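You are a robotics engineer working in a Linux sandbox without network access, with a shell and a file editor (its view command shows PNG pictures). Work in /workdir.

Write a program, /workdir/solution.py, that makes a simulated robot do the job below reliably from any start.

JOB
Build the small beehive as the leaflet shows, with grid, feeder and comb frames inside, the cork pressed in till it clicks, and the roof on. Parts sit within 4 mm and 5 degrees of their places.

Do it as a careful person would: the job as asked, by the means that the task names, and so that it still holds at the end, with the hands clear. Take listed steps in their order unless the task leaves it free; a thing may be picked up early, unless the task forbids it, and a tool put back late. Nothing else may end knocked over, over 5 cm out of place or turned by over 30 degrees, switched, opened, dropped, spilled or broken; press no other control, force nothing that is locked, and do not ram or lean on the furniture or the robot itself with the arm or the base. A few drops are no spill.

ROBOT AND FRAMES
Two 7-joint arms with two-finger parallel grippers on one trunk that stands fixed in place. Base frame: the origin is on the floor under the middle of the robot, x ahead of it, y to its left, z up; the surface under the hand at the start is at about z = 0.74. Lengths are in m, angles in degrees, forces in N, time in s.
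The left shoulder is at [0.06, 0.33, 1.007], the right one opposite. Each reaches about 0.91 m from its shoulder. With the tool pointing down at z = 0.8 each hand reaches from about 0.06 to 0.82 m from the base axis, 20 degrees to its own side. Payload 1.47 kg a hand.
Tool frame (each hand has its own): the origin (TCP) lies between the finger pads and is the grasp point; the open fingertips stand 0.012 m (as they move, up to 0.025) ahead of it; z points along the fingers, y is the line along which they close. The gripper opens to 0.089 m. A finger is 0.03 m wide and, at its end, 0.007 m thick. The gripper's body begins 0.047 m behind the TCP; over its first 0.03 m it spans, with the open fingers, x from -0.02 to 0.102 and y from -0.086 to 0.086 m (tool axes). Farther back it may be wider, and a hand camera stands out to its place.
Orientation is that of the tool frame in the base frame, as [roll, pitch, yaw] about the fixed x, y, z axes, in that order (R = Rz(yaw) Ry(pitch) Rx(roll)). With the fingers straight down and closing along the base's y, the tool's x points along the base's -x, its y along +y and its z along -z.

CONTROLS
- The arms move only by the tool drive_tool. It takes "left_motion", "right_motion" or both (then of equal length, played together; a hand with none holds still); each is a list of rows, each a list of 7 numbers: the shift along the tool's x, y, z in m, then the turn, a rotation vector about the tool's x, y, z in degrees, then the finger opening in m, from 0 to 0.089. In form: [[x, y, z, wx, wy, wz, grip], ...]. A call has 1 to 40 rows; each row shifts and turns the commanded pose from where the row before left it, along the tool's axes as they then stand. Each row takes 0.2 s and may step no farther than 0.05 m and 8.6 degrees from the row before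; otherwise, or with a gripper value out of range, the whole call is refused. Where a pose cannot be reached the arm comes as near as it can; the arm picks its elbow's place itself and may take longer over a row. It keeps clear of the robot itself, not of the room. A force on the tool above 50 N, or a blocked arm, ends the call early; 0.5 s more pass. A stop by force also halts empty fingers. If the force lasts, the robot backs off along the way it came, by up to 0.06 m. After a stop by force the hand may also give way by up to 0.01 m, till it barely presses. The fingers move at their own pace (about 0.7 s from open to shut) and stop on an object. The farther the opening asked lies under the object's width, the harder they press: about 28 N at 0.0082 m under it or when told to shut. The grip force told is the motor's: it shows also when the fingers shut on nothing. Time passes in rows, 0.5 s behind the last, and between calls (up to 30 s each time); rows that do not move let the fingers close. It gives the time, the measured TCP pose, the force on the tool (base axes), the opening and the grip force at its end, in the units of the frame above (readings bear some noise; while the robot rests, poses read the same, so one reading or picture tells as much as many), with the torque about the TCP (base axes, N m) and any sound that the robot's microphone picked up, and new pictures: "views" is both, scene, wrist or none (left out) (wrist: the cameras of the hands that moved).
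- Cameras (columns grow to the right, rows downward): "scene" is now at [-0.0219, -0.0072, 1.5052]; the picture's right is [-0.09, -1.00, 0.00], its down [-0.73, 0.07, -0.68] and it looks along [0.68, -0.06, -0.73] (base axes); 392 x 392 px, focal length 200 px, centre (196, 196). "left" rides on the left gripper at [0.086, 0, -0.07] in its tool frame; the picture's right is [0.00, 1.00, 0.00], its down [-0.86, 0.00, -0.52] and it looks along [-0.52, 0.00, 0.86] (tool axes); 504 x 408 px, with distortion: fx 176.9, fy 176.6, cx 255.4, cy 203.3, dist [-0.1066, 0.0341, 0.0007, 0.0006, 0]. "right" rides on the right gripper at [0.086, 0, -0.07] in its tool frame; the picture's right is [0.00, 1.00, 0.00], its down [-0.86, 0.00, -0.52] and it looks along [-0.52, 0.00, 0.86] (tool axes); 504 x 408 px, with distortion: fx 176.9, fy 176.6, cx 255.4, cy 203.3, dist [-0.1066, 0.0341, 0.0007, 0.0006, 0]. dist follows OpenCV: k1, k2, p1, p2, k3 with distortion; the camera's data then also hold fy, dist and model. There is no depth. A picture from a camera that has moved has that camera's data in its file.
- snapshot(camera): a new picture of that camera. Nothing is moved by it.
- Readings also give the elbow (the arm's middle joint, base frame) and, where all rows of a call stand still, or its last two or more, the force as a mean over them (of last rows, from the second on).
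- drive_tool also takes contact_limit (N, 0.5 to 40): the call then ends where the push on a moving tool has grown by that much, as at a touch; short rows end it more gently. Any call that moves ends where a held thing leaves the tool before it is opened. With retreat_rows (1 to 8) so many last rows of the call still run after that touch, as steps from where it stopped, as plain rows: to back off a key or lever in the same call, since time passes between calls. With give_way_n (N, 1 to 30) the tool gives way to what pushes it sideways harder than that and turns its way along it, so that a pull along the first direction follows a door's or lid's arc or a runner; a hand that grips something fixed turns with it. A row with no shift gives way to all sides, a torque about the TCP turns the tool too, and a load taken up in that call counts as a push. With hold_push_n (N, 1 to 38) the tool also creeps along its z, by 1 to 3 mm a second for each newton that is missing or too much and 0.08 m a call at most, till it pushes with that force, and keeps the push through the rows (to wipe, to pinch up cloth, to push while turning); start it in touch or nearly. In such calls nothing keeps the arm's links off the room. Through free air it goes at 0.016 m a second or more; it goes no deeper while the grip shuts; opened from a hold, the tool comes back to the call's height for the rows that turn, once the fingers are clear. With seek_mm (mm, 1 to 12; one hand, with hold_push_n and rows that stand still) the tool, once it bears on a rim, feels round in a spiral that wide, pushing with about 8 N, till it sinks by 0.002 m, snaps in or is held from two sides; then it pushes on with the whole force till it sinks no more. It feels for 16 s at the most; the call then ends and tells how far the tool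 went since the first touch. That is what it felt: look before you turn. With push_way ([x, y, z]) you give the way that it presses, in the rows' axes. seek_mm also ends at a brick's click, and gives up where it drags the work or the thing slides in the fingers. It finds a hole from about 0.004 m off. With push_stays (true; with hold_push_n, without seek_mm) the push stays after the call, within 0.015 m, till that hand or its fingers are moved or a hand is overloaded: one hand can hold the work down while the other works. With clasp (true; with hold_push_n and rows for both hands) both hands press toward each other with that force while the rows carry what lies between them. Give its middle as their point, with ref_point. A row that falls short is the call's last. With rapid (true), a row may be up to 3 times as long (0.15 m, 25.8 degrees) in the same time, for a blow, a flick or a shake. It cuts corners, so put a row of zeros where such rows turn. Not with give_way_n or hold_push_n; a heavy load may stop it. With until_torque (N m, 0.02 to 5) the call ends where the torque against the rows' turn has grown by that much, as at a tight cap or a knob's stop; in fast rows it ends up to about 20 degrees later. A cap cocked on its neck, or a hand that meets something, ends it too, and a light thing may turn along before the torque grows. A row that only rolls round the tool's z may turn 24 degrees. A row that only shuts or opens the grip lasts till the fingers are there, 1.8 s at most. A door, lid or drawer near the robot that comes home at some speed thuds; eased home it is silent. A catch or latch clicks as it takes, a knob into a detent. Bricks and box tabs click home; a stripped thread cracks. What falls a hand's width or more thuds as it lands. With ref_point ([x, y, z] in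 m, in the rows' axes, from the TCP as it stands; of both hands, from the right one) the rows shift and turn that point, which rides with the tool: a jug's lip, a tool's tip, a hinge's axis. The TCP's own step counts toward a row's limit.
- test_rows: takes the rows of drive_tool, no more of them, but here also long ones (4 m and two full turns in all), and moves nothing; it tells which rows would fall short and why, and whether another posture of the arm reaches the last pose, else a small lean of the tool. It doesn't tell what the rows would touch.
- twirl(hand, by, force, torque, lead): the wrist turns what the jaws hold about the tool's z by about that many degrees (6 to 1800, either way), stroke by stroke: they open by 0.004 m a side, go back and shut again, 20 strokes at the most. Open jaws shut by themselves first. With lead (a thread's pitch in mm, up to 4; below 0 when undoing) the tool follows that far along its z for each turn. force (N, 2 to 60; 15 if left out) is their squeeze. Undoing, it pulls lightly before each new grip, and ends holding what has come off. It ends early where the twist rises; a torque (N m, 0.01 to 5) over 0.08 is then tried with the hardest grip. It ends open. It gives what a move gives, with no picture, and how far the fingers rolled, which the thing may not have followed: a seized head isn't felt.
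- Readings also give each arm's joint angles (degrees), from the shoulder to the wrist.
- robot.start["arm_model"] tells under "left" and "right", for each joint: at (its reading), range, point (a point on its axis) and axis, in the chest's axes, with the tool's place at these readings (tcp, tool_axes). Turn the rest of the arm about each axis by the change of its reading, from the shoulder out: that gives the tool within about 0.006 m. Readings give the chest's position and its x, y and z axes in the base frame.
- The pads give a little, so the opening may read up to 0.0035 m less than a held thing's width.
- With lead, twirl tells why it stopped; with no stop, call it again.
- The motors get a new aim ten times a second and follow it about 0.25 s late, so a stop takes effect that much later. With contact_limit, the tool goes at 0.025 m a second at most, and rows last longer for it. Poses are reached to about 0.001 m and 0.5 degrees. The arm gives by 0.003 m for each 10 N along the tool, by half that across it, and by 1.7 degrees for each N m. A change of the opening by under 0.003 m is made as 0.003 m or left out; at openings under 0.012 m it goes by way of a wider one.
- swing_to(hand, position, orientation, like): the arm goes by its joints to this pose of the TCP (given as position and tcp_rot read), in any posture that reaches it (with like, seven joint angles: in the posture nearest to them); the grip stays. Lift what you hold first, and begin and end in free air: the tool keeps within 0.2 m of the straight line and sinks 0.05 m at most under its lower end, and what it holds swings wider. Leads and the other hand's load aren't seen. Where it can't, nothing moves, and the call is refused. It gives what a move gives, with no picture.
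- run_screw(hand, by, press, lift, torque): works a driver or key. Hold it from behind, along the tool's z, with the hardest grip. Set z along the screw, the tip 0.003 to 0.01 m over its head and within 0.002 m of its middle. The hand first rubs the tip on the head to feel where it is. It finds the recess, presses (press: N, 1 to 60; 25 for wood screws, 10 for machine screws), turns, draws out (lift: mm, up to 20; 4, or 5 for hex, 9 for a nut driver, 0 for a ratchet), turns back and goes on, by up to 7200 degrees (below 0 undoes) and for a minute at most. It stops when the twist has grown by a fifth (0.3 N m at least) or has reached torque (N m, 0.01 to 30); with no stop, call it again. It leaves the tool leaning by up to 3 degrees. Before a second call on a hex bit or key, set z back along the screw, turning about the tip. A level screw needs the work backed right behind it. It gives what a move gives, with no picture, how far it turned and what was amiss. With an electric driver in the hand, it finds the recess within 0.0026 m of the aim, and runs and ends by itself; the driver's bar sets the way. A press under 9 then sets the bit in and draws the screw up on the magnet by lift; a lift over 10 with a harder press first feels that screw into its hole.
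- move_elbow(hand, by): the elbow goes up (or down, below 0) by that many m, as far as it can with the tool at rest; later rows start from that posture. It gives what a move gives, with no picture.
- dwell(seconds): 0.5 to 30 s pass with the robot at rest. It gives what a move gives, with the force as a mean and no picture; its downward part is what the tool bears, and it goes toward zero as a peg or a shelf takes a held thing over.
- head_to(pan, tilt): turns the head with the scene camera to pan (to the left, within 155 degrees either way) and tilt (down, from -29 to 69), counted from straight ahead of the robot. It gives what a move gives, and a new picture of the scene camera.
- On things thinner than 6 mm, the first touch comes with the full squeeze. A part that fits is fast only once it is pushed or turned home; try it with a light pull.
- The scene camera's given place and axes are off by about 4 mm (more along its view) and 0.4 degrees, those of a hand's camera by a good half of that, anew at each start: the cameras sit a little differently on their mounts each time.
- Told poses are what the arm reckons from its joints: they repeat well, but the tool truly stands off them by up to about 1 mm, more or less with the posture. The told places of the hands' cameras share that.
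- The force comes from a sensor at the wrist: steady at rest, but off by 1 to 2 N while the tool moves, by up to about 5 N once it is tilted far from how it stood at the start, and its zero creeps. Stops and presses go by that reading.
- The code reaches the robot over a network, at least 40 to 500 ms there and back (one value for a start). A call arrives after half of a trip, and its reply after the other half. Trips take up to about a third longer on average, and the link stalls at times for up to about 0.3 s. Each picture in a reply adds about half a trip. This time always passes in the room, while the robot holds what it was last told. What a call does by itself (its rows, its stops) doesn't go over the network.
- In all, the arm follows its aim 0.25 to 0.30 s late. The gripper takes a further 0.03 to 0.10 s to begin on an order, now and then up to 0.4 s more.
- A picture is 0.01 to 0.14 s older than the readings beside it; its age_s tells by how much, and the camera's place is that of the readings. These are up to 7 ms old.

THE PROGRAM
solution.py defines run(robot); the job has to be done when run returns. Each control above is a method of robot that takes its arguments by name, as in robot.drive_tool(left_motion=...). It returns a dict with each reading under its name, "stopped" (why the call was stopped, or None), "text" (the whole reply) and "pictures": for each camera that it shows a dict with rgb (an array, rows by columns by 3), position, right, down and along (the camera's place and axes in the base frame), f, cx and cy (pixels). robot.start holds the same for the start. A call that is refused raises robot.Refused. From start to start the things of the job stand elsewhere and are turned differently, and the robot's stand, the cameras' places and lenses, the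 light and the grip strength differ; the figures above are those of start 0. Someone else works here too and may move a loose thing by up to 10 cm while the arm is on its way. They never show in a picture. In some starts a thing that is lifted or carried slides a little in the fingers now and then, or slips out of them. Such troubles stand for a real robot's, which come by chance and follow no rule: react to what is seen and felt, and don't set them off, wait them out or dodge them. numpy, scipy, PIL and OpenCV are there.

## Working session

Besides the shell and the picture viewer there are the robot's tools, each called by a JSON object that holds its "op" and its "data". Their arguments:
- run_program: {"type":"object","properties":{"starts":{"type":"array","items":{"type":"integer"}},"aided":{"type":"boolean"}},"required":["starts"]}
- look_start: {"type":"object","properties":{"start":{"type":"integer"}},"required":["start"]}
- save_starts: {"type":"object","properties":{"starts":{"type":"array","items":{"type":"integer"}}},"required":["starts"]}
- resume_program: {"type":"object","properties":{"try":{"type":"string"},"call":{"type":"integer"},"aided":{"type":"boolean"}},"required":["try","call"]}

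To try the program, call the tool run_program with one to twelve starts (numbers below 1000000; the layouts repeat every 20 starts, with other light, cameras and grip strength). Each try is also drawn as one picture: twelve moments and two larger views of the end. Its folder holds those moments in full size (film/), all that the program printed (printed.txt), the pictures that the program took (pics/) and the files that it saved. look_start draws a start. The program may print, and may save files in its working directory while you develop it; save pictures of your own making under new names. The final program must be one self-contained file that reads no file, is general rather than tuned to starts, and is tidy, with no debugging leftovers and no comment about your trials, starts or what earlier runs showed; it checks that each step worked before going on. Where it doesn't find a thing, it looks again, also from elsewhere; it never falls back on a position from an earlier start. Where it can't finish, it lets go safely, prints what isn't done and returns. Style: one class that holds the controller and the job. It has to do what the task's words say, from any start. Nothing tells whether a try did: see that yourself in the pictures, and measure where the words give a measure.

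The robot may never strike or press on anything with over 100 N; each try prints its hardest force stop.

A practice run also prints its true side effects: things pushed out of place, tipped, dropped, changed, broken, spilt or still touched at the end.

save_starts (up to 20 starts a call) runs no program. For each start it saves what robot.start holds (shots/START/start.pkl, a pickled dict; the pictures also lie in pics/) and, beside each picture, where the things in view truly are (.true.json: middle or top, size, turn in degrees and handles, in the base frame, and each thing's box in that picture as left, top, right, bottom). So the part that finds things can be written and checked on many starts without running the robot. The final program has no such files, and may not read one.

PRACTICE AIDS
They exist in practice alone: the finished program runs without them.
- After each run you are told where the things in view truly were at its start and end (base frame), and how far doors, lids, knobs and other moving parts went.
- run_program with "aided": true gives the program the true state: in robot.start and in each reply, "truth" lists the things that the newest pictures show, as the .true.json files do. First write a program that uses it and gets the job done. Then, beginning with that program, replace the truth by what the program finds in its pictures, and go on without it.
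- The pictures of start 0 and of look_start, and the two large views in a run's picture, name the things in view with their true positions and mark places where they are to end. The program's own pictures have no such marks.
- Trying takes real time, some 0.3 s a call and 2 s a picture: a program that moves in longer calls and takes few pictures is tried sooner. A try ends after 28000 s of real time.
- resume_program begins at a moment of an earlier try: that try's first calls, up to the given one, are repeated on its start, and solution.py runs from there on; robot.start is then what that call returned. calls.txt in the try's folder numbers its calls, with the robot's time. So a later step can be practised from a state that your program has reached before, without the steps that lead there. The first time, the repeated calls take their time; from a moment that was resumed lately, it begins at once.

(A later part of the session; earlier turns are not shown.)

```bash
cd /workdir; cat src/p3_plan.py
```

```text
# ------------------------------------------------------------------------------------- planning

UPPER_ARM, FOREARM, WRIST_OFFSET, WRIST_TO_TCP = 0.2977, 0.3512, 0.076, 0.247
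UP = np.array([0.0, 0.0, 1.0])
REACH_MARGIN = 0.006
BACK_LEAN = 42
CRUISE = 1.06
STRADDLE = 0.086
DRAW = shift(x=-0.04)
MEETING_PLACES = np.array([(0.48 + x, y, CRUISE - 0.01) for x in (0, -0.04, 0.04, 0.08, 0.12)
                           for y in sorted(np.linspace(-0.25, 0.25, 11), key=abs)])
CAMERA = shift(0.086, 0, -0.07) @ turn("y", -31.1)
TABLE_TOP = shift(z=TABLE), np.array([[[0.0, 1.3], [-1.0, 1.0], [-0.1, 0.0]]])

# The ways the fingers close on a part, as turns of its y axis about its z and x axes.
FACES, ENDS, EDGES = (0, 0), (90, 0), (0, 90)


def holds(xs, ys, zs, way, width, depths):
    """The middle of each grip, its way and width, and how far the fingertips go past the middle."""
    return [(point, way, width, depth) for *point, depth in itertools.product(xs, ys, zs, depths)]


def plate_holds(xs, height, thickness):
    return (holds(xs, [0], (12, 45, 78), FACES, thickness, (12, 0))
            + holds(xs[1:-1], [0], [height / 2], EDGES, height, thickness / 2 - np.array([1.5, 3, 6])))


# Where each part is held to build it in, and where else it may be picked up when it has fallen.
HOLDS = {
    "yellow wall": holds((-70, -45, -20, 0, 65), [0], [72], FACES, 8, [18]),
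    "blue wall": holds((-70, -45, -20, 0, 65), [0], [72], FACES, 8, [18]),
    "white wall": holds((-36, -18, 0, 18, 36), [0], [72], FACES, 8, [18]),
    "grid": holds((-36, -18, 0, 18, 36), [0], [72], FACES, 6, [18]),
    "frame": holds((-44, -22, 0, 22, 44), [0], [78], FACES, 16, [24]),
    "feeder": holds([0], [0], [70], FACES, 8, (18, 6)),
    "gate": [((0, y, 57), ENDS, 18, depth) for y, depth in ((-15, 8), (-19, 7), (-22, 5))]
    + holds([0], [0], (24, 33, 42, 49, 55), ENDS, 44, (3, 5, 8))
    + holds((-12, 12), [0], (14, 28), FACES, 3, [9]),
    "cover": [((0, 0, 16), way, 22, depth) for way in (FACES, ENDS) for depth in (7.5, 4)],
    "cork": [((0, 0, 17), (way, 0), 28, depth) for way in range(0, 180, 15)
             for depth in (6.5, 2, -2.5)],
    "roof": holds([0], [0], [60], FACES, 20, (9.5, 5)),
    "hive": holds((-102, 102), (-62, 62), [124], FACES, 26, [10]),
    "rack": holds([-110], [92], [52], FACES, 12, [12]),
}
RESCUE_HOLDS = {
    "yellow wall": plate_holds((-83, -45, -10, 10, 65, 83), 90, 8)
    + holds([36], [7], (30, 45), ENDS, 15, (1.8, 0)) + holds([-40], [-8], [27], ENDS, 55.4, (2.8, 0)),
    "blue wall": plate_holds((-83, -45, -10, 10, 65, 83), 90, 8)
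    + holds([36], [-7], (30, 45), ENDS, 15, (1.8, 0)),
    "white wall": plate_holds((-43, -20, 0, 20, 43), 90, 8),
    "grid": plate_holds((-45, -20, 0, 20, 45), 89, 6),
    "frame": holds((-50, 0, 50), [0], (8, 40), FACES, 9, (12, 2))
    + holds((-58, -30, 0, 30, 58), [0], [78], FACES, 16, [6])
    + holds((-40, -20, 0, 20, 40), [0], [41], EDGES, 82, (3, 1.5, -1.5, -6))
    + holds((-73, -30, 0, 30, 73), [0], [77.5], EDGES, 9, (6, 3, -4.2)),
    "feeder": holds([0], (-28, 0, 28), (15, 40), ENDS, 51.5, (12, 0))
    + holds([0], (-24, 24), [30], EDGES, 60, (10, -8)),
    "cover": holds((-94, -45, 0, 45, 94), (-54, 0, 54), [3], EDGES, 6, (12, 0)),
    "cork": [((0, 0, 3), (way, 0), 20, 2.8) for way in range(0, 180, 30)],
    "roof": holds((-35, 35), [0], [60], FACES, 20, (9.5, 5, 0)),
}
# The turns about its upright axis that leave a part as it is.
TWINS = {"white wall": (0, 180), "grid": (0, 180), "frame": (0, 180), "feeder": (0, 180),
         "roof": (0, 180), "cork": range(0, 360, 60)}
# How high over its place a part meets each narrow opening on its way down.
ENTRIES = {"yellow wall": [120], "blue wall": [120], "white wall": [120], "grid": [90],
           "feeder": [90], "frame": [82, 8], "gate": [40], "cover": [30], "cork": [8],
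           "roof": [40]}

Grip = collections.namedtuple("Grip", "hand pose width lean")
Plan = collections.namedtuple("Plan", "cost grips place")


def shoulder(hand):
    return np.array([0.06, 0.33 * SIDE[hand], 1.007])


def angle_about(axis, first, second):
    return np.arctan2(dot(np.cross(first, second), axis), dot(first, second))


def posture(hand, tools):
    """The elbow-up arm for each tool pose: joint angles, reach to spare, elbow and wrist."""
    axis = tools[..., :3, 2]
    hub = forearm = tools[..., :3, 3] - WRIST_TO_TCP * axis - shoulder(hand)
    for _ in range(3):
        hinge = unit(np.cross(forearm, axis))
        wrist = hub - WRIST_OFFSET * np.cross(axis, hinge)
        span, ahead = length(wrist)[..., None], unit(wrist * [1, 1, 0])
        upper, lower = (np.arccos(wrist[..., 2:] / span) + sign * np.arccos(
            np.clip((near ** 2 + span ** 2 - far ** 2) / (2 * near * span), -1, 1))
            for sign, near, far in ((-1, UPPER_ARM, FOREARM), (1, FOREARM, UPPER_ARM)))
        elbow = UPPER_ARM * (ahead * np.sin(upper) + UP * np.cos(upper))
        upper, lower = upper - np.radians(10.16), lower + np.radians(12.75)
        forearm = ahead * np.sin(lower) + UP * np.cos(lower)
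    joints = np.concatenate([
        angle_about(UP, np.array([1, 0, 0]), ahead), upper, 0 * upper, lower - upper,
        angle_about(forearm, np.cross(UP, ahead), hinge), angle_about(hinge, forearm, axis),
        angle_about(axis, np.cross(axis, hinge), tools[..., :3, 0])], axis=-1)
    joints[..., ::2] *= -SIDE[hand]
    return {"joints": np.degrees(joints), "spare": UPPER_ARM + FOREARM - span[..., 0],
            "elbow": elbow + shoulder(hand), "wrist": wrist + shoulder(hand)}


def strain(hand, tools, margin=REACH_MARGIN):
    """How awkward each tool pose is for the arm; infinite where it is out of reach."""
    arm = posture(hand, tools)
    _, _, _, elbow, twist, bend, roll = np.abs(np.moveaxis(arm["joints"], -1, 0))
    cost = ((np.maximum(0.05 - arm["spare"], 0) / 0.04) ** 2 + np.maximum(roll - 150, 0) / 25
            + np.maximum(30 - bend, 0) / 20)
    possible = ((arm["spare"] > margin) & (arm["joints"][..., 1] > -BACK_LEAN) & (elbow < 170)
                & (twist < 130) & (bend > 10) & (bend < 150) & (roll < 173))
    return np.where(possible, cost, np.inf)


def tilt(poses):
    """The angle of each tool pose from straight down, in degrees."""
    return np.degrees(np.arccos(np.clip(-poses[..., 2, 2], -1, 1)))


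def has_fallen(pose):
    """Whether a part does not stand upright on the table or in the rack."""
    return bool(pose[2, 2] < 0.99 or pose[2, 3] > TABLE + 0.02)


def stands_on(name, base, poses):
    """Whether a part's middle is over the hive floor or the rack."""
    point = middle(name, inverse(poses[base]) @ poses[name])
    return contains(model(base)["boxes"][:1, :2], point[None, :2]).item()


def within_reach(hand, tools):
    """The tool poses, drawn in where the arm is too short, or out where it would lean far back."""
    tools = tools.copy()
    for _ in range(4):
        arm = posture(hand, tools)
        outward = (np.maximum(-BACK_LEAN - arm["joints"][..., 1], 0) * 3 * MM
                   - np.maximum(REACH_MARGIN - arm["spare"], 0))
        tools[..., :3, 3] += outward[..., None] * unit((arm["wrist"] - shoulder(hand)) * [1, 1, 0])
    return tools


def climb(hand, tools, count=10):
    """The way from each tool pose up to cruising height."""
    rise = np.maximum(CRUISE - tools[..., 2, 3], 0)
    poses = np.repeat(tools[None], count + 1, axis=0)
    poses[..., 2, 3] += np.multiply.outer(np.linspace(0, 1, count + 1) ** 1.3, rise)
    poses[1:] = within_reach(hand, poses[1:])
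    return poses


def stages(hand, start, joints, goal):
    """Poses on the way to `goal`, between which the tool turns by well under half a turn."""
    change = posture(hand, goal)["joints"] - joints
    shares = np.linspace(0, 1, int(np.abs(change[[0, 4, 6]]).sum() / 150) + 2)[1:-1]
    axis = unit(np.cross(start[:3, 2], goal[:3, 2]))
    swivel = axis @ start[:3, :3] * angle_about(axis, start[:3, 2], goal[:3, 2])
    for share in shares:
        pose = within_reach(hand, shift(*share * (goal - start)[:3, 3]) @ start
                            @ nudge([0, 0, 0, *share * swivel]))
        roll = joints[6] + share * change[6]
        yield pose @ turn("z", SIDE[hand] * (posture(hand, pose)["joints"][6] - roll))
    yield goal


def perch(hand, tool, poses):
    """The lowest pose over `tool` from which the wide open hand can safely have a look."""
    tools = within_reach(hand, np.array([shift(z=z) @ tool for z in (0.07, 0.1, 0.13, 0.16)]))
    return tools[np.minimum(clearance(tools, hand_boxes(WIDE_OPEN), opaque(poses)), 0.012).argmax()]


def rolled(tool, side, angle, push):
    """The pose of the wide open hand, pushed along (mm) and rolled about one of its fingertips."""
    tip = shift(0, side * WIDE_OPEN / 2, fingertip(WIDE_OPEN))
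    return tool @ shift(y=-side * push * MM) @ tip @ turn("x", side * angle) @ inverse(tip)


def parking(hand, roll, laden):
    """A tool pose at the hand's own side (over the table if laden), the last joint near `roll`."""
    x, y, yaw = (0.52, 0.46, 196) if laden else (0.3, 0.52, 218)
    return pointing_down(x, y * SIDE[hand], CRUISE, (yaw + np.clip(roll, -140, 140)) * SIDE[hand])


def above(name, place, height):
    """A part's pose on its way down; the gate runs its foot along the wall to find its guides."""
    lean = (name == "gate") * np.clip((height / MM - 14) / 22, 0, 1)
    return place @ shift(y=1.8 * MM * lean ** 2, z=height) @ turn("x", 4 * lean)


def hover(name, place):
    """Where a part waits over its place, touching nothing."""
    return above(name, place @ spot(0, -10 * (name == "gate"), 0), (ENTRIES[kind(name)][0] + 8) * MM)


@functools.lru_cache(None)
def grip_choices(name, fallen=False):
    """Tool poses in a part's frame at which both pads and nothing else meet it, with their widths
    and costs."""
    poses, widths, costs = [], [], []
    part = np.eye(4), model(name)["boxes" if name == "cork" else "cores"]
    for point, way, width, depth in HOLDS[name] + RESCUE_HOLDS.get(name, []) * fallen:
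        tools = np.array([spot(*point) @ turn("zx", way) @ turn("z", flip) @ turn("y", angle)
                          for flip in (0, 180) for angle in np.arange(0, 360, 7.5)]
                         ) @ shift(z=depth * MM - fingertip(width * MM))
        tools = tools[gap(tools, hand_boxes((width + 3) * MM), np.eye(4),
                          model(name)["cores"]) > 1 * MM]
        for side in (0, 1):
            pad = hand_boxes(width * MM)[side:4:2]
            tools = tools[gap(tools @ shift(y=(14 * side - 7) * MM), pad, *part) < -2.5 * MM]
        poses.extend(tools)
        widths.extend([width * MM] * len(tools))
        costs.extend([(point[0] / 60) ** 2 - depth / 20 + 5 * (width * MM > STRADDLE)] * len(tools))
    return np.array(poses), np.array(widths), np.array(costs) - min(costs)


def resemblance(tools, tool):
    """From 0 to 1, how much each of the tool poses is like the given one or its mirror image."""
    aligned = np.abs(tools[:, :3, 1] @ tool[:3, 1]) * (tools[:, :3, 2] @ tool[:3, 2])
    return np.exp(-(length(tools[:, :3, 3] - tool[:3, 3]) / 0.02) ** 2 - (1 - aligned) / 0.05)


def is_firm(name, grip):
    return resemblance(grip_choices(kind(name))[0], grip.pose).max() > 0.4


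def access(hand, name, choices, bodies, pose, start, lean=0):
    """For each grip, the cost of holding a part at `pose`, of moving it straight between there
    and `start`, and of climbing from `start`."""
    grips, widths, costs = choices
    tools, starts = (at @ grips @ turn("x", lean) for at in (pose, start))
    costs = costs + (tilt(tools) / 30) ** 2 + abs(lean) + np.maximum(strain(hand, tools),
                                                                     strain(hand, starts))
    lies_flat = abs(pose[2, 1]) > 0.97
    costs[tilt(tools) > np.where(widths > STRADDLE, 18 * lies_flat - 1,
                                 95 if has_fallen(pose) else 62)] = np.inf
    for width in set(widths[costs < np.inf]):
        chosen = (costs < np.inf) & (widths == width)
        way = climb(hand, starts[chosen], 6)
        hand_room = clearance(np.concatenate([tools[None, chosen], way[:4]]),
                              hand_boxes(min(width + 6 * MM, WIDE_OPEN)), bodies)
        hand_room = np.minimum(hand_room.reshape(5, -1).min(0),
                               gap(tools[chosen], hand_boxes(width), *TABLE_TOP) + 0.3 * MM)
        part_room = clearance(way[1:5] @ inverse(grips[chosen]), model(name)["cores"], bodies)
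        costs[chosen] += np.where((hand_room > 1 * MM) & (part_room.reshape(4, -1).min(0) > 0),
                                  np.maximum(1 - hand_room / (8 * MM), 0), np.inf)
    return costs


def plan_move(name, poses, place, held=None, shunned=()):
    """The easiest way to bring a part to `place` on the hive, from where it lies or from the grip
    `held`: one grip, or two with a hand-over between them, which another may have to follow.
    Tool poses near the `shunned` ones are avoided."""
    bodies = opaque(without(poses, name))
    firm = grip_choices(kind(name))
    if held:
        firm = [np.concatenate([column, [own]])
                for column, own in zip(firm, (held.pose, held.width, 0 if is_firm(name, held) else np.inf))]
    choices = firm if held else grip_choices(kind(name), has_fallen(poses[name]))
    (grips, widths, _), count = choices, len(firm[0])
    fresh = np.where(np.arange(count) < count - bool(held), 0, np.inf)
    leans, picks, puts = (0, 3, -3), {}, {}
    places = [place @ turn("z", twin) for twin in TWINS.get(kind(name), [0])]
    for hand in HANDS:
        if held:
            picks[hand] = np.where((fresh > 0) & (hand == held.hand), 0, np.inf)[None]
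        else:
            picks[hand] = np.array([access(hand, name, choices, bodies, poses[name],
                                           shift(z=0.015) @ poses[name], lean) for lean in leans])
            picks[hand] += sum(3 * resemblance(poses[name] @ grips, tool) for tool in shunned)
        puts[hand] = np.array([access(hand, name, firm, bodies, poses["hive"] @ twin,
                                      poses["hive"] @ hover(name, twin)) for twin in places])

    def grip(hand, index, picked):
        return Grip(hand, grips[index], widths[index], picked * leans[picks[hand][:, index].argmin()])

    best = Plan(np.inf, [], place)
    for hand in HANDS:
        costs = picks[hand].min(0)[:count] + puts[hand].min(0)
        if costs.min() < best.cost:
            best = Plan(costs.min(), [grip(hand, costs.argmin(), True)],
                        places[puts[hand][:, costs.argmin()].argmin()])
    for and_back, hand in itertools.product((False, True), HANDS):
        firsts = np.flatnonzero(picks[hand].min(0) < best.cost)
        onward = 12 + firm[2] + puts[hand].min() if and_back else 5 + puts[OTHER[hand]].min(0)
        costs = picks[hand].min(0)[firsts, None] + onward + fresh
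        costs[np.abs(grips[firsts, :3, 2] @ firm[0][:, :3, 2].T) > np.cos(np.radians(30))] = np.inf
        order = zip(*np.unravel_index(np.argsort(costs, None)[:4000], costs.shape))
        for rank, (row, second) in enumerate(order):
            if costs[row, second] + rank / 300 >= best.cost:
                break
            pair = [grip(hand, firsts[row], True), grip(OTHER[hand], second, False)]
            giver, taker = ((own.pose, hand_boxes(min(own.width + 0.012, WIDE_OPEN))) for own in pair)
            if gap(*giver, *taker)[0] > 3 * MM:
                cost = costs[row, second] + meetings(*pair, MEETING_PLACES[:1])[1].min()
                if cost < best.cost:
                    best = Plan(cost, pair, place)
    return best


def post_grip(name, poses):
    """The easiest grip on a post of the hive floor or the rack; None if there is none."""
    grips, widths, _ = grip_choices(name)
    tools = poses[name] @ grips
    room = clearance(tools, hand_boxes(widths[0] + 0.01), opaque(poses))
    costs = np.array([np.where(room > 2 * MM, strain(hand, tools) + (tilt(tools) / 30) ** 2, np.inf)
                      for hand in HANDS])
    side, index = np.unravel_index(costs.argmin(), costs.shape)
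    return Grip(HANDS[side], grips[index], widths[index], 0) if costs.min() < np.inf else None


def elbow_room(places, table, poses):
    """How far each place on the table is from the table's edge and from the things on it."""
    edges = ConvexHull(table[:, :2]).equations
    things = np.vstack([apply(pose, model(name)["skin"][0]) for name, pose in poses.items()])
    return np.minimum(-(places[:, :2] @ edges[:, :2].T + edges[:, 2]).max(1),
                      cdist(places[:, :2], things[:, :2]).min(1))


def plan_rake(name, poses, table, shunned):
    """A hand, its pose just over a part and a shift that drags the part into the open; or None."""
    pose, others = poses[name], without(poses, name)
    points, normals, _, _ = model(name)["skin"]
    points = apply(pose, points[normals @ pose[2, :3] > 0.55])
    points = points[np.argsort(length(points - points.mean(0)))[:32:4]]
    tools = np.array([pointing_down(*point, yaw) @ turn("y", lean) for point in points
                      for yaw in range(0, 360, 30) for lean in (0, 25, -25)])
    tools = shift(z=0.012) @ tools @ shift(z=-fingertip(0))
    drags = np.array([(poses["hive"] @ turn("z", bearing))[:3, 0] * reach
                      for bearing in range(0, 360, 15) for reach in (0.04, 0.07, 0.1, 0.14)])
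    ends = middle(name, pose) + drags
    merits = (np.minimum(elbow_room(ends, table, without(others, "rack")), 0.14) - length(drags) / 5
              - np.maximum(length(ends[:, :2]) - 0.68, 0))
    for drag in drags[np.argsort(-merits)]:
        way = np.array([shift(*share * drag) for share in np.linspace(0, 1, 6)])
        if clearance(way[1:] @ pose, model(name)["cores"], opaque(others)).min() < -5 * MM:
            continue
        room = clearance(way[:, None] @ tools, hand_boxes(0), opaque(others)).reshape(6, -1).min(0)
        costs = np.array([strain(hand, way[:, None] @ tools).max(0) for hand in HANDS])
        costs += (np.where(room > 3 * MM, tilt(tools) / 25, np.inf) + np.linspace(0, 1, len(tools))
                  + sum(3 * resemblance(tools, tool) for tool in shunned))
        if costs.min() < np.inf:
            side, index = np.unravel_index(costs.argmin(), costs.shape)
            return HANDS[side], tools[index], shift(*drag)
    return None


def meetings(giver, taker, places):
    """Poses of a part for a hand-over, each hand pointing in and down, and their costs: a row
    for each place."""
    axes = {grip.hand: grip.pose[:3, 2] for grip in (giver, taker)}
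    left, up = unit(axes["right"] - axes["left"]), -unit(axes["right"] + axes["left"])
    pose = np.eye(4)
    pose[:3, :3] = [np.cross(left, up), left, up]
    sways = np.array(list(itertools.product((0, 15, -15), (0, 20, -20, -40), (0, 20, -20))))
    poses = np.tile(np.eye(4), (len(places), len(sways), 1, 1))
    poses[..., :3, :3] = Rotation.from_euler("xyz", sways, degrees=True).as_matrix()
    poses[..., :3, 3] = places[:, None]
    poses = poses @ pose @ shift(*-giver.pose[:3, 3])
    return poses, length(sways) / 50 + sum(strain(grip.hand, poses @ grip.pose @ shift(z=-back)) / 2
                                           for grip in (giver, taker) for back in (0, 0.11))


def arm_gap(hand, tools, other_tool):
    """For each tool pose, how far the middle line of that arm stays from the other arm's."""
    def line(side, poses):
        arm, shares = posture(side, poses), np.linspace(0, 1, 6)[:, None, None]
        return np.concatenate([arm["wrist"] + shares * (end - arm["wrist"]) for end in (
            arm["elbow"], (poses @ shift(z=-0.08))[:, :3, 3])])

    return length(line(hand, tools)[:, None] - line(OTHER[hand], other_tool[None])).min((0, 1))


def viewpoints(hand, name, poses, seat, other_tool, other_opening):
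    """Free tool poses from which a hand's camera sees most of a part in the other hand, now and
    on its seat, the best first."""
    tools = np.array([shift(*middle(name, poses[name])) @ turn("z", bearing)
                      @ turn("y", 180 - slope) @ shift(z=-away) @ turn("z", roll)
                      @ inverse(CAMERA) for bearing in range(0, 360, 20) for slope in (40, 55, 70)
                      for away in (0.2, 0.25, 0.31) for roll in (0, 40, -40, 80, -80)])
    costs = strain(hand, tools) + (tilt(tools) / 70) ** 2
    costs[posture(hand, shift(z=0.08) @ tools)["joints"][:, 1] < -BACK_LEAN] = np.inf
    tools, costs = tools[costs < 1.5], costs[costs < 1.5]
    own, other = hand_boxes(WIDE_OPEN), hand_boxes(other_opening)
    way = climb(hand, tools, 2)
    room = clearance(way, own, opaque(poses) + [(other_tool, other), TABLE_TOP])
    free = (room.reshape(3, -1).min(0) > 0.035) & (arm_gap(hand, way[-1], other_tool) > 0.18)
    for drop in (-0.05, 0, 0.06, 0.12):
        lowered = shift(z=-drop) @ other_tool
        free &= arm_gap(hand, tools, lowered) > 0.18
        free &= clearance(tools, own, [(lowered, other)]) > 0.035

    def area_seen(tool, pose):
        points, normals, _, _ = model(name)["skin"]
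        points, eye = apply(pose, points + MM * normals), (tool @ CAMERA)[:3, 3]
        facing = dot(eye - points, normals @ pose[:3, :3].T)[:, 0] / length(eye - points) ** 2
        hands = [(pose @ inverse(poses[name]) @ other_tool, other), (tool, own[:-2])]
        return facing[facing > 0] @ ~hidden(eye, points[facing > 0],
                                            opaque({**poses, name: pose}) + hands)

    tools, costs = tools[free], costs[free]
    sights = unit((np.array([other_tool, *tools]) @ CAMERA)[:, :3, 3] - middle(name, poses[name]))
    merits = length(np.cross(sights[1:], sights[0])) * [
        area_seen(tool, poses[name]) + area_seen(tool, seat) for tool in tools]
    return tools[np.argsort(-merits / (1 + costs))]
```

```bash
cd /workdir; head -c 29000 src/p4_job.py
```

```text
# ------------------------------------------------------------------------------------------ job

# Places (x, y, yaw) from which the left hand looks over the table; the right one mirrors them.
LOOKOUTS = (((0.42, 0.40, -45), (0.60, 0.36, -135), (0.58, 0.05, 135), (0.42, 0.02, 20),
             (0.42, 0.02, -70)),
            ((0.34, 0.10, 60), (0.52, 0.22, 90), (0.66, 0.22, 180), (0.52, 0.52, -90),
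             (0.52, 0.52, 0)))
# The parts, already built in, that guide a part to its place.
GUIDES = {"grid": ["yellow wall", "blue wall"], "frame": ["yellow wall", "blue wall"],
          "gate": ["yellow wall"], "cork": ["cover"]}
# Shifts (mm, along and across the part) for one try after another at going in.
FEELERS = ((0, 0), (0, 0), (0, 0.9), (0, -0.9), (1.2, 0), (-1.2, 0), (1, 1.5), (-1, -1.5),
           (-1, 1.5), (1, -1.5))
# Roll (degrees), push and sinking (mm) of a hand that straddles a flat plate.
STRADDLE_WAY = ((8, 3, 0), (4, 4, 0), (0, 5, 0), (-3, 6, 0), (-6, 8, 2), (-8, 10, 4), (-4, 10, 6),
                (0, 10, 6), (0, 10, 0))


class Setback(Exception):
    """A step has not worked; the part is looked for anew and the step is done again."""


class Blocked(Setback):
    """An arm has not got to where it was sent."""


class HiveBuilder:
    def __init__(self, robot):
        self.robot = robot
        self.reading = robot.start
        self.opening = dict.fromkeys(HANDS, WIDE_OPEN)
        self.mounts = {camera: np.eye(4) for camera in (*HANDS, "scene")}
        self.gains = {}
        self.table = None
        self.poses = {}
        self.held = {}
        self.built = []
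        self.drawn = set()
        self.shunned = []
        self.hand_overs = 0
        self.sounds = ""

    # ---- moving

    def tool(self, hand):
        return (shift(*self.reading[f"{hand}_position"])
                @ turn("xyz", self.reading[f"{hand}_tcp_rot"]))

    def width(self, hand):
        return self.reading[f"{hand}_grip_width"]

    def call(self, control, **arguments):
        try:
            reply = getattr(self.robot, control)(**arguments)
        except self.robot.Refused as refusal:
            raise Blocked(f"{control} was refused: {refusal}") from refusal
        self.reading = {**self.reading, **reply}
        self.sounds += str(reply.get("heard", ""))
        for hand, (name, in_hand, width) in list(self.held.items()):
            if self.width(hand) < width / 2 or (
                    "left the tool" in (reply["stopped"] or "") and len(self.held) == 1):
                del self.held[hand]
                raise Setback(f"the {name} has left the fingers")
            self.locate(name, self.tool(hand) @ in_hand)

    def rows(self, hand, poses):
        steps = [inverse(first) @ second for first, second in zip([self.tool(hand), *poses], poses)]
        return [np.r_[step[:3, 3], Rotation.from_matrix(step[:3, :3]).as_rotvec(degrees=True),
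                      self.opening[hand]].round(6).tolist() for step in steps]

    def drive(self, hand, poses, step=0.045, **options):
        """Takes the tool through the poses; tells whether it got to the last one."""
        way = [pose for start, end in zip([self.tool(hand), *poses], poses)
               for pose in between(start, end, step)]
        for first in range(0, len(way), 40):
            leg = way[first:first + 40]
            self.call("drive_tool", **{f"{hand}_motion": self.rows(hand, leg)}, **options)
            if self.reading["stopped"] or distance(self.tool(hand), leg[-1]) > 0.006:
                return False
        return True

    def move(self, hand, *poses, step=0.02, **options):
        if not self.drive(hand, poses, step, **options):
            raise Blocked(f"the {hand} hand was held up")

    def set_fingers(self, hand, opening):
        self.opening[hand] = float(np.clip(opening, 0, WIDE_OPEN))
        self.drive(hand, [self.tool(hand)])

    def rise(self, hand):
        """Up to cruising height, where an empty hand opens to clear its camera's view."""
        if self.tool(hand)[2, 3] < CRUISE - 0.02:
            self.move(hand, *climb(hand, self.tool(hand))[1:], step=0.045)
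        if hand not in self.held and self.opening[hand] < WIDE_OPEN:
            self.set_fingers(hand, WIDE_OPEN)

    def swing(self, hand, goal):
        for pose in stages(hand, self.tool(hand), self.reading[f"{hand}_joint angles"], goal):
            angles = Rotation.from_matrix(pose[:3, :3]).as_euler("xyz", degrees=True)
            self.call("swing_to", hand=hand, position=pose[:3, 3].tolist(), orientation=angles.tolist(),
                      like=np.clip(posture(hand, pose)["joints"], -174, 174).tolist())
            if distance(self.tool(hand), pose) > 0.01:
                raise Blocked(f"the {hand} arm was held up")

    def travel(self, hand, goal):
        """Up, across at cruising height (if need be by way of the side), and down."""
        way = climb(hand, goal)[::-1]
        self.rise(hand)
        try:
            self.swing(hand, way[0])
        except Blocked:
            self.withdraw(hand)
            self.swing(hand, parking(hand, posture(hand, way[0])["joints"][6], hand in self.held))
            self.swing(hand, way[0])
        if distance(way[0], goal) > MM:
            self.move(hand, *way[1:], step=0.045)

    def withdraw(self, hand):
        goal = parking(hand, self.reading[f"{hand}_joint angles"][6], hand in self.held)
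        self.rise(hand)
        if distance(self.tool(hand), goal) > 0.02:
            self.swing(hand, goal)

    def park(self, hand):
        """Takes a hand out to its side; if the other arm is in its way, that one goes first."""
        try:
            self.withdraw(hand)
        except Blocked:
            with contextlib.suppress(Blocked):
                self.withdraw(OTHER[hand])
            self.drive(hand, [self.tool(hand) @ shift(z=-0.03)], 0.01)
            self.withdraw(hand)

    def clear_hands(self):
        for hand in HANDS:
            if hand not in self.held and not self.opening[hand]:
                self.set_fingers(hand, self.width(hand) + 0.008)
        for hand in sorted(HANDS, key=lambda side: (side in self.held, -self.tool(side)[2, 3])):
            self.park(hand)

    # ---- looking

    def view(self, camera):
        """The newest picture of a camera, corrected for its colour cast and its mount."""
        hands = [(self.tool(hand), hand_boxes(self.width(hand))[:-2 if hand == camera else None])
                 for hand in HANDS]
        view = make_view(camera, self.reading["pictures"][camera], hands, self.gains.get(camera, 1))
        return {**view, "pose": view["pose"] @ self.mounts[camera]}

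    def look(self, *cameras):
        views = []
        for camera in cameras:
            self.call("snapshot", camera=camera)
            views.append(self.view(camera))
        return views

    def look_round(self, lookouts):
        self.clear_hands()
        self.call("head_to", pan=0, tilt=52)
        views = self.look("scene")
        for hand in HANDS:
            for x, y, yaw in () if hand in self.held else lookouts:
                with contextlib.suppress(Blocked):
                    self.swing(hand, pointing_down(x, y * SIDE[hand], 1.0, yaw * SIDE[hand]))
                    views += self.look(hand)
            self.park(hand)
        return views

    def watch(self, hand, name, seat):
        """Brings a free hand's camera to bear on the part in the other hand, leaving that hand
        its way to the seat.  Gives the camera that watches."""
        other = OTHER[hand]
        way = climb(other, seat @ inverse(self.held[other][1]))
        goals = viewpoints(hand, name, self.poses, seat, self.tool(other), self.width(other))
        for goal in goals[:20:5]:
            with contextlib.suppress(Blocked):
                self.travel(hand, goal)
                self.call("test_rows", **{f"{other}_motion": self.rows(other, way)})
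                if "other arm" not in self.reading["text"]:
                    return hand
        self.park(hand)
        return "scene"

    def riders(self, name):
        """The parts that stand in the hive or in the rack."""
        if name == "rack" and name in self.poses:
            return [part for part, slot in SLOTS.items() if part in self.poses
                    and distance(self.poses[part], self.poses[name] @ spot(*slot, 15)) < 0.012]
        return self.built if name == "hive" else []

    def locate(self, name, pose):
        """Notes a thing's new pose; what stands in it has moved along."""
        self.poses.update({rider: pose @ inverse(self.poses[name]) @ self.poses[rider]
                           for rider in self.riders(name)})
        self.poses[name] = pose

    def freedom(self, name):
        """The things that move as one with this one, and how far off they may be."""
        pose = self.poses[name]
        for hand, (part, in_hand, width) in self.held.items():
            if part == name:
                twist, rock = 2 * (name in ("cover", "gate")), 3 * (width > 0.04)
                return [name], pads(self.tool(hand), width), spread(
                    (1.5, 0, 5), (rock + twist / 4, 4, rock / 2 + twist))
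        if pose[2, 2] > 0.99999:
            return [name, *self.riders(name)], pose, spread((4, 4, 0), (0, 0, 2.5))
        return [name], shift(*middle(name, pose)), spread((4, 4, 0.7), (1.5, 1.5, 5))

    def measure(self, levels, views, **loose):
        """Refines the poses of things, and tells whether the views bear each out to its level."""
        groups = [loose.get(name) or self.freedom(name) for name in levels]
        slack = [([number], None, spread(1.5, 0.2) if number else spread(0.6, 0.15))
                 for number in range(len(views))]
        play = [([name], self.poses[name], spread((0.7, 0.3, 0), (0.1, 0, 0.1)))
                for name in ("yellow wall", "blue wall", "cover") if name in groups[0][0][1:]]
        poses = self.poses
        for name, group in zip(levels, groups):
            views, poses = refit(views, poses, name, [group, *slack * (group is groups[0])])
        views, poses, _ = fit_edges(views, poses, groups + slack + play, (3, 2, 1.5))
        if any(agreement(views, name, poses, LIKELY) < level for name, level in levels.items()):
            return False
        self.poses = poses
        for hand, (name, _, width) in self.held.items():
            self.held[hand] = name, inverse(self.tool(hand)) @ poses[name], width
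        return True

    def find(self, name, views):
        """Confirms a thing where it was, or seeks it: upright, and failing that in any position."""
        former, riders = self.poses.get(name), self.riders(name)
        if former is not None and self.measure({name: CERTAIN}, views):
            return True
        known = without(self.poses, *riders)
        score, pose = 0.0 if former is None else agreement(views, name, self.poses), former
        for upright in (False,) if name == "gate" or name in SLOTS else (True, False):
            if score < CERTAIN and (upright or name in PLACES):
                found = search(views, name, known, upright)
                if found[0] > score + (0.12 if score > SURE and not upright else 0):
                    score, pose = found
        if score > SURE:
            self.locate(name, right_way_up(name, pose, former))
        return score > SURE

    def calibrate(self, views):
        """Finds how the cameras truly sit, from how things stand in many views."""
        loose = [([number for number, view in enumerate(views) if view["camera"] == camera], None,
                  spread(3, 0.4)) for camera in self.mounts]
        loose += [([number], None, spread(0.3, 0.03)) for number in range(len(views))]
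        loose += [self.freedom(name) for name in self.poses if name not in ("leaflet", "gate")]
        views[:], self.poses, moves = fit_edges(views, self.poses, loose, (8, 6, 4, 3, 2, 2))
        self.mounts = {camera: mount @ move for (camera, mount), move in zip(self.mounts.items(), moves)}

    def survey(self):
        """Finds all things from scratch, calibrating the cameras on the way."""
        self.gains = {camera: white_balance(self.view(camera)) for camera in self.mounts}
        for lookouts in LOOKOUTS:
            views, self.poses = self.look_round(lookouts), {}
            if self.find("hive", views):
                self.calibrate(views)
            if self.find("panels", views):
                rack = self.poses["rack"] = self.poses.pop("panels")
                self.poses.update({name: rack @ spot(x, y, 15) for name, (x, y) in SLOTS.items()})
            for name in ("leaflet", "roof", "cover", "feeder", "cork", "gate"):
                self.find(name, views)
            self.calibrate(views)
            self.table = table_places(views, [evidence(view, {}) for view in views], 0.02)
            if {"hive", "rack", "leaflet"} <= set(self.poses):
                break
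        if not {"hive", "rack"} <= set(self.poses):
            raise Setback("the hive floor or the rack is not to be seen")

    def look_again(self, wanted):
        """Brings all poses up to date, till the hive and the wanted part have been seen."""
        held = [name for name, _, _ in self.held.values()]
        for lookouts in LOOKOUTS:
            views = self.look_round(lookouts)
            names = [name for name in ("hive", "rack", "leaflet", *PLACES)
                     if name not in (*self.built, *held)]
            missing = [name for name in sorted(names, key=wanted.__eq__)
                       if not self.find(name, views)]
            if "hive" not in missing and wanted not in missing:
                return
        raise Setback(f"the hive or the {wanted} is not to be seen")

    # ---- handling

    def take(self, name, grip):
        """Closes a hand on a part, which lies free or is held by the other hand."""
        hand, planned, views = grip.hand, self.poses[name], []

        def aim(back):
            return self.poses[name] @ grip.pose @ turn("x", grip.lean) @ shift(z=-back)

        def check():
            views[:] = views * (has_fallen(planned) and not self.held) + self.look(*self.held, hand)
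            if not self.measure({name: SURE}, views):
                raise Setback(f"the {name} is not where it was")
            if not self.held and (distance(planned @ grip.pose, aim(0)) > 0.012
                                  or angle_between(planned, self.poses[name]) > 12):
                raise Setback(f"the {name} has moved")

        self.travel(hand, aim(0.11) if self.held else perch(hand, aim(0.05), self.poses))
        check()
        self.set_fingers(hand, grip.width + 0.01)
        self.move(hand, within_reach(hand, aim(0.05)), step=0.01)
        check()
        if grip.width > STRADDLE:
            self.straddle(hand, aim(0), np.sign(grip.pose[2, 1]))
        else:
            if self.drive(hand, [aim(0)], 0.02, contact_limit=6) and grip.width > 0.07:
                self.drive(hand, [shift(z=-0.008) @ aim(0)], MM, contact_limit=3)
                self.drive(hand, [shift(z=0.002) @ self.tool(hand)])
            if (inverse(self.tool(hand)) @ aim(0))[2, 3] > 3 * MM:
                raise Blocked(f"the fingers have met something on their way to the {name}")
        self.set_fingers(hand, 0)
        if not -0.004 < self.width(hand) - grip.width < 0.002:
            raise Setback(f"the fingers have missed the {name}")
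        self.held[hand] = name, inverse(grip.pose), self.width(hand)

    def straddle(self, hand, goal, side):
        """Gets the fingers round a flat plate that is as wide as they open: one goes down beside
        it and pushes it along, and the other is pressed down over the far edge."""
        self.move(hand, shift(z=0.02) @ rolled(goal, side, 8, -5))
        self.drive(hand, [rolled(goal, side, 8, -5)], 0.003, contact_limit=8)
        self.drive(hand, [shift(z=-sink * MM) @ rolled(goal, side, angle, push)
                          for angle, push, sink in STRADDLE_WAY], 0.0015)

    def let_go(self, hand, back):
        """Opens the fingers a little and draws them off along `back`."""
        self.held.pop(hand, None)
        self.set_fingers(hand, self.width(hand) + 0.008)
        self.move(hand, shift(*back) @ self.tool(hand), step=0.008)

    def draw_nearer(self, name):
        """Slides the hive floor or the rack a little toward the robot by one of its posts."""
        grip = post_grip(name, self.poses)
        if grip is None:
            raise Setback(f"the {name} is out of reach")
        self.park(OTHER[grip.hand])
        self.take(name, grip)
        self.move(grip.hand, DRAW @ self.tool(grip.hand), step=0.003)
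        self.drawn.add(name)
        self.let_go(grip.hand, 0.05 * UP)

    def rake(self, name):
        """Drags a fallen part into the open, with the shut fingers pressed on it."""
        plan = plan_rake(name, self.poses, self.table, self.shunned)
        if plan is None:
            raise Setback(f"there is no way to fetch the {name}")
        hand, tool, drag = plan
        self.shunned.append(tool)
        self.park(OTHER[hand])
        self.travel(hand, perch(hand, shift(z=0.04) @ tool, self.poses))
        self.set_fingers(hand, 0)
        self.move(hand, tool, contact_limit=6)
        self.drive(hand, [shift(z=-0.02) @ tool], 0.002, contact_limit=5)
        self.drive(hand, [drag @ self.tool(hand)], 0.004, hold_push_n=8,
                   push_way=(-tool[2, :3]).tolist())
        self.drive(hand, [shift(z=0.06) @ self.tool(hand)], 0.01)
        self.poses[name] = drag @ self.poses[name]

    def pick_up(self, name, grip):
        self.park(OTHER[grip.hand])
        self.shunned.append(self.poses[name] @ grip.pose)
        self.take(name, grip)
        self.move(grip.hand, shift(z=0.015) @ self.tool(grip.hand), contact_limit=15)
        self.shunned.pop()
        self.hand_overs = 0
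        self.rise(grip.hand)

    def hand_over(self, name, giver, taker):
        """Passes a part on, away from the hive and the table's edge."""
        poses, costs = meetings(giver, taker, MEETING_PLACES)
        costs -= 30 * elbow_room(MEETING_PLACES, self.table,
                                 without(self.poses, "rack", *PLACES))[:, None]
        self.travel(giver.hand, poses.reshape(-1, 4, 4)[costs.argmin()] @ giver.pose)
        self.take(name, taker)
        if giver.width > STRADDLE:
            del self.held[giver.hand]
            self.set_fingers(giver.hand, WIDE_OPEN)
            self.drive(giver.hand, [rolled(self.tool(giver.hand), -np.sign(giver.pose[2, 1]), 12, push)
                                    for push in (0, -4)], 0.002)
        self.let_go(giver.hand, -0.11 * self.tool(giver.hand)[:3, 2])
        self.park(giver.hand)

    def seat(self, name, place):
        """Where a part has to go, given how the parts that guide it truly stand."""
        hive = self.poses["hive"]
        points = [apply(inverse(hive) @ self.poses[guide], np.array([place[0, 3], 0, 0.04]))
                  - apply(PLACES[guide], np.array([place[0, 3], 0, 0.04]))
                  for guide in GUIDES.get(kind(name), [])] or [np.zeros(3)]
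        skew = np.degrees((points[0][0] - points[-1][0]) / 0.124)
        return hive @ shift(*np.mean(points, axis=0)[:2]) @ place @ turn("z", skew)

    def sight(self, name, cameras, level):
        """Measures the hive and the held part."""
        if not self.measure({"hive": SURE, name: level}, self.look(*cameras)):
            raise Setback(f"the {name} or the hive is not where it should be")

    def lower(self, hand, name, seat):
        """Lets a part down till it touches, slowly at each opening."""
        height = (self.poses[name][2, 3] - seat[2, 3]) / MM
        way = []
        while height > -12:
            height -= np.clip(min(abs(height - mark) for mark in [0, *ENTRIES[kind(name)]]) - 2, 1, 5)
            way.append(above(name, seat, height * MM) @ inverse(self.held[hand][1]))
        self.drive(hand, way, contact_limit=6 if "wall" in name else 4)

    def carry(self, hand, pose):
        """Brings the held part to a pose nearby, unless it touches something first."""
        self.drive(hand, [pose @ inverse(self.held[hand][1])], 0.005, contact_limit=5)

    def in_place(self, name, place, slack=1.0):
        off = inverse(self.seat(name, place)) @ self.poses[name]
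        aside = length(middle(name, off)[:2] - model(name)["middle"][:2])
        if name == "cork":
            return self.clicked() or max(aside, off[2, 3]) < 3.6 * MM * slack
        return (aside < 3 * MM * slack and off[2, 3] < 2.5 * MM * slack
                and angle_between(np.eye(4), off) < 2.5 * slack)

    def clicked(self):
        return "snap" in self.sounds or "click" in self.sounds

    def press_cork(self, hand, seat):
        """Presses on the cork with the shut fingers till it clicks."""
        tools = np.array([pointing_down(*apply(seat, 0.026 * UP), yaw) for yaw in range(0, 360, 15)]
                         ) @ shift(z=-fingertip(0))
        tools = np.vstack([tools @ shift(z=0.025) @ turn("y", lean) @ shift(z=-0.025)
                           for lean in (0, 10, -10)])
        tool = tools[np.argmin(strain(hand, tools) + tilt(tools) / 3
                               + [angle_between(self.tool(hand), tool) / 90 for tool in tools])]
        self.move(hand, shift(z=0.02) @ tool)
        self.set_fingers(hand, 0)
        self.move(hand, shift(z=0.003) @ tool)
        self.drive(hand, [shift(z=-0.028) @ tool], 0.85 * MM, contact_limit=40)
        self.drive(hand, [shift(z=0.04) @ tool], 0.01)
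        self.set_fingers(hand, 0.04)
        if not self.clicked():
            raise Setback("the cork has not clicked")

    def put_in(self, name, hand, place):
        def ends():
            seat = self.seat(name, place)
            return np.array([seat, hover(name, seat)]) @ inverse(self.held[hand][1])

        self.travel(hand, within_reach(hand, shift(z=0.02) @ ends()[1]))
        cameras = [hand, self.watch(OTHER[hand], name, self.seat(name, place))]
        self.sight(name, cameras, SURE)
        self.sounds = ""
        height = entry = ENTRIES[kind(name)][0] * MM
        for along, across in FEELERS:
            if strain(hand, ends(), margin=2 * MM).max() == np.inf:
                raise Setback(f"the {name} has shifted too far in the fingers")
            seat = self.seat(name, place) @ spot(along, across, 0)
            self.carry(hand, above(name, seat, height + 7 * MM))
            self.carry(hand, above(name, seat, height + 4 * MM))
            self.lower(hand, name, seat)
            felt_home = self.in_place(name, place)
            self.sight(name, cameras, LIKELY)
            if self.in_place(name, place, slack=2 if felt_home else 1):
                break
            foot = model(name)["corners"] * [1, 1, 0]
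            height = min(apply(inverse(seat) @ self.poses[name], foot)[:, 2].max(), entry)
            self.move(hand, shift(z=0.005) @ self.tool(hand))
        else:
            raise Setback(f"the {name} does not go in")
        self.let_go(hand, 0.05 * UP)
        seat = self.poses[name] = self.seat(name, place)
        if name == "cork" and not self.clicked():
            self.press_cork(hand, seat)
        seen = self.measure({"hive": SURE, name: LIKELY}, self.look(*cameras),
                            **{name: ([name], seat, spread(1, (0.2, 0.7, 0.5)))})
        self.park(OTHER[hand])
        if not seen or not self.in_place(name, place, slack=1.5):
            raise Setback(f"the {name} has not stayed in its place")

    def set_down(self, hand):
        """Puts the held part down on the freest piece of table nearby."""
        name, tool = self.held[hand][0], self.tool(hand)
        others = without(self.poses, name)
        foot = np.append(middle(name, self.poses[name])[:2],
                         apply(self.poses[name], model(name)["corners"])[:, 2].min() - 0.02)
        tools = np.array([shift(*place - foot) @ tool for place in self.table])
        room = np.minimum(clearance(tools, hand_boxes(WIDE_OPEN), opaque(others)) + 0.08,
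                          elbow_room(self.table, self.table, others))
        self.travel(hand, tools[np.argmin(strain(hand, tools) - 50 * np.minimum(room, 0.15)
                                          + length(self.table - foot))])
        self.carry(hand, shift(z=-0.045) @ self.poses[name])
        self.let_go(hand, 0.05 * UP)

    # ---- the job

    def choose(self, step):
        """The loose part for this step (one that lies in the hive comes first), the grip to pick
        it up with if there is any, and which of hive floor and rack have to be drawn nearer."""
        names = [name for name in self.poses if kind(name) == kind(step) and name not in self.built]
        if not names:
            raise Setback(f"the {step} has not been seen")
        hive = self.poses["hive"], bounds(model("hive")["cores"])
        names = [name for name in names
                 if gap(self.poses[name], model(name)["cores"], *hive)[0] < 2 * MM] or names
        names.sort(key=lambda name: not has_fallen(self.poses[name]))
        least, best = np.inf, (names[0], None, ())
        for bases in ((), ("hive",), ("rack",), ("rack", "hive")):
            effort = len(bases) * (20 if has_fallen(self.poses[names[0]]) else 6)
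            if least < effort or self.drawn.intersection(bases):
                continue
            moved = {name: DRAW @ pose for base in bases for name, pose in self.poses.items()
                     if name == base or stands_on(name, base, self.poses)}
            for name in names:
                plan = plan_move(name, {**self.poses, **moved}, PLACES[step], shunned=self.shunned)
                if plan.cost + effort < least:
                    least, best = plan.cost + effort, (name, plan.grips[0], bases)
        return best

    def fetch(self, name, grip, bases):
        """Picks a part up, or does the next thing that is needed for that."""
        if bases:
            self.draw_nearer(bases[0])
            self.look_again(name)
        elif grip:
            self.pick_up(name, grip)
        else:
            self.rake(name)
            raise Setback(f"the {name} lay where it could not be gripped")

    def deliver(self, name, place):
        """Hands the held part over as often as it takes, and puts it in."""
        while True:
            (hand, (_, in_hand, width)), = self.held.items()
            plan = plan_move(name, self.poses, place, Grip(hand, inverse(in_hand), width, 0))
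            if len(plan.grips) == 1:
                return self.put_in(name, hand, plan.place)
            if not plan.grips or self.hand_overs >= 3:
                self.set_down(hand)
                raise Setback(f"the {name} has to be picked up anew")
            self.hand_overs += 1
            self.hand_over(name, *plan.grips)

    def is_home(self, name, place):
        return not self.held and (name != "cork" or self.clicked()) and any(
            self.in_place(name, place @ turn("z", twin), slack=1.3)
            for twin in TWINS.get(kind(name), [0]))

    def install(self, step):
        """Does one step of the leaflet, starting over after each setback."""
        name, place, troubles = step, PLACES[step], collections.Counter()
        while sum(troubles.values()) < 12 and max(troubles.values(), default=0) < 4:
            try:
                if troubles:
                    self.look_again(name)
                if not (troubles and self.is_home(name, place)):
                    while not self.held:
                        name, grip, bases = self.choose(step)
                        self.fetch(name, grip, bases)
                    self.deliver(name, place)
                self.built.append(name)
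                return
            except Setback as trouble:
                print(f"Setback: {trouble}.")
                troubles[str(trouble)] += 1
        raise Setback(f"the {step} could not be built in")

    def run(self):
        try:
            self.survey()
            for step in list(PLACES)[len(self.built):]:
                self.install(step)
            print("The hive is built.")
        except Setback as trouble:
            print(f"Stopped: {trouble}. Not done: {', '.join(list(PLACES)[len(self.built):])}.")
        for hand in list(self.held):
            with contextlib.suppress(Setback):
                self.set_down(hand)
        with contextlib.suppress(Setback):
            self.clear_hands()


def run(robot):
    HiveBuilder(robot).run()
```

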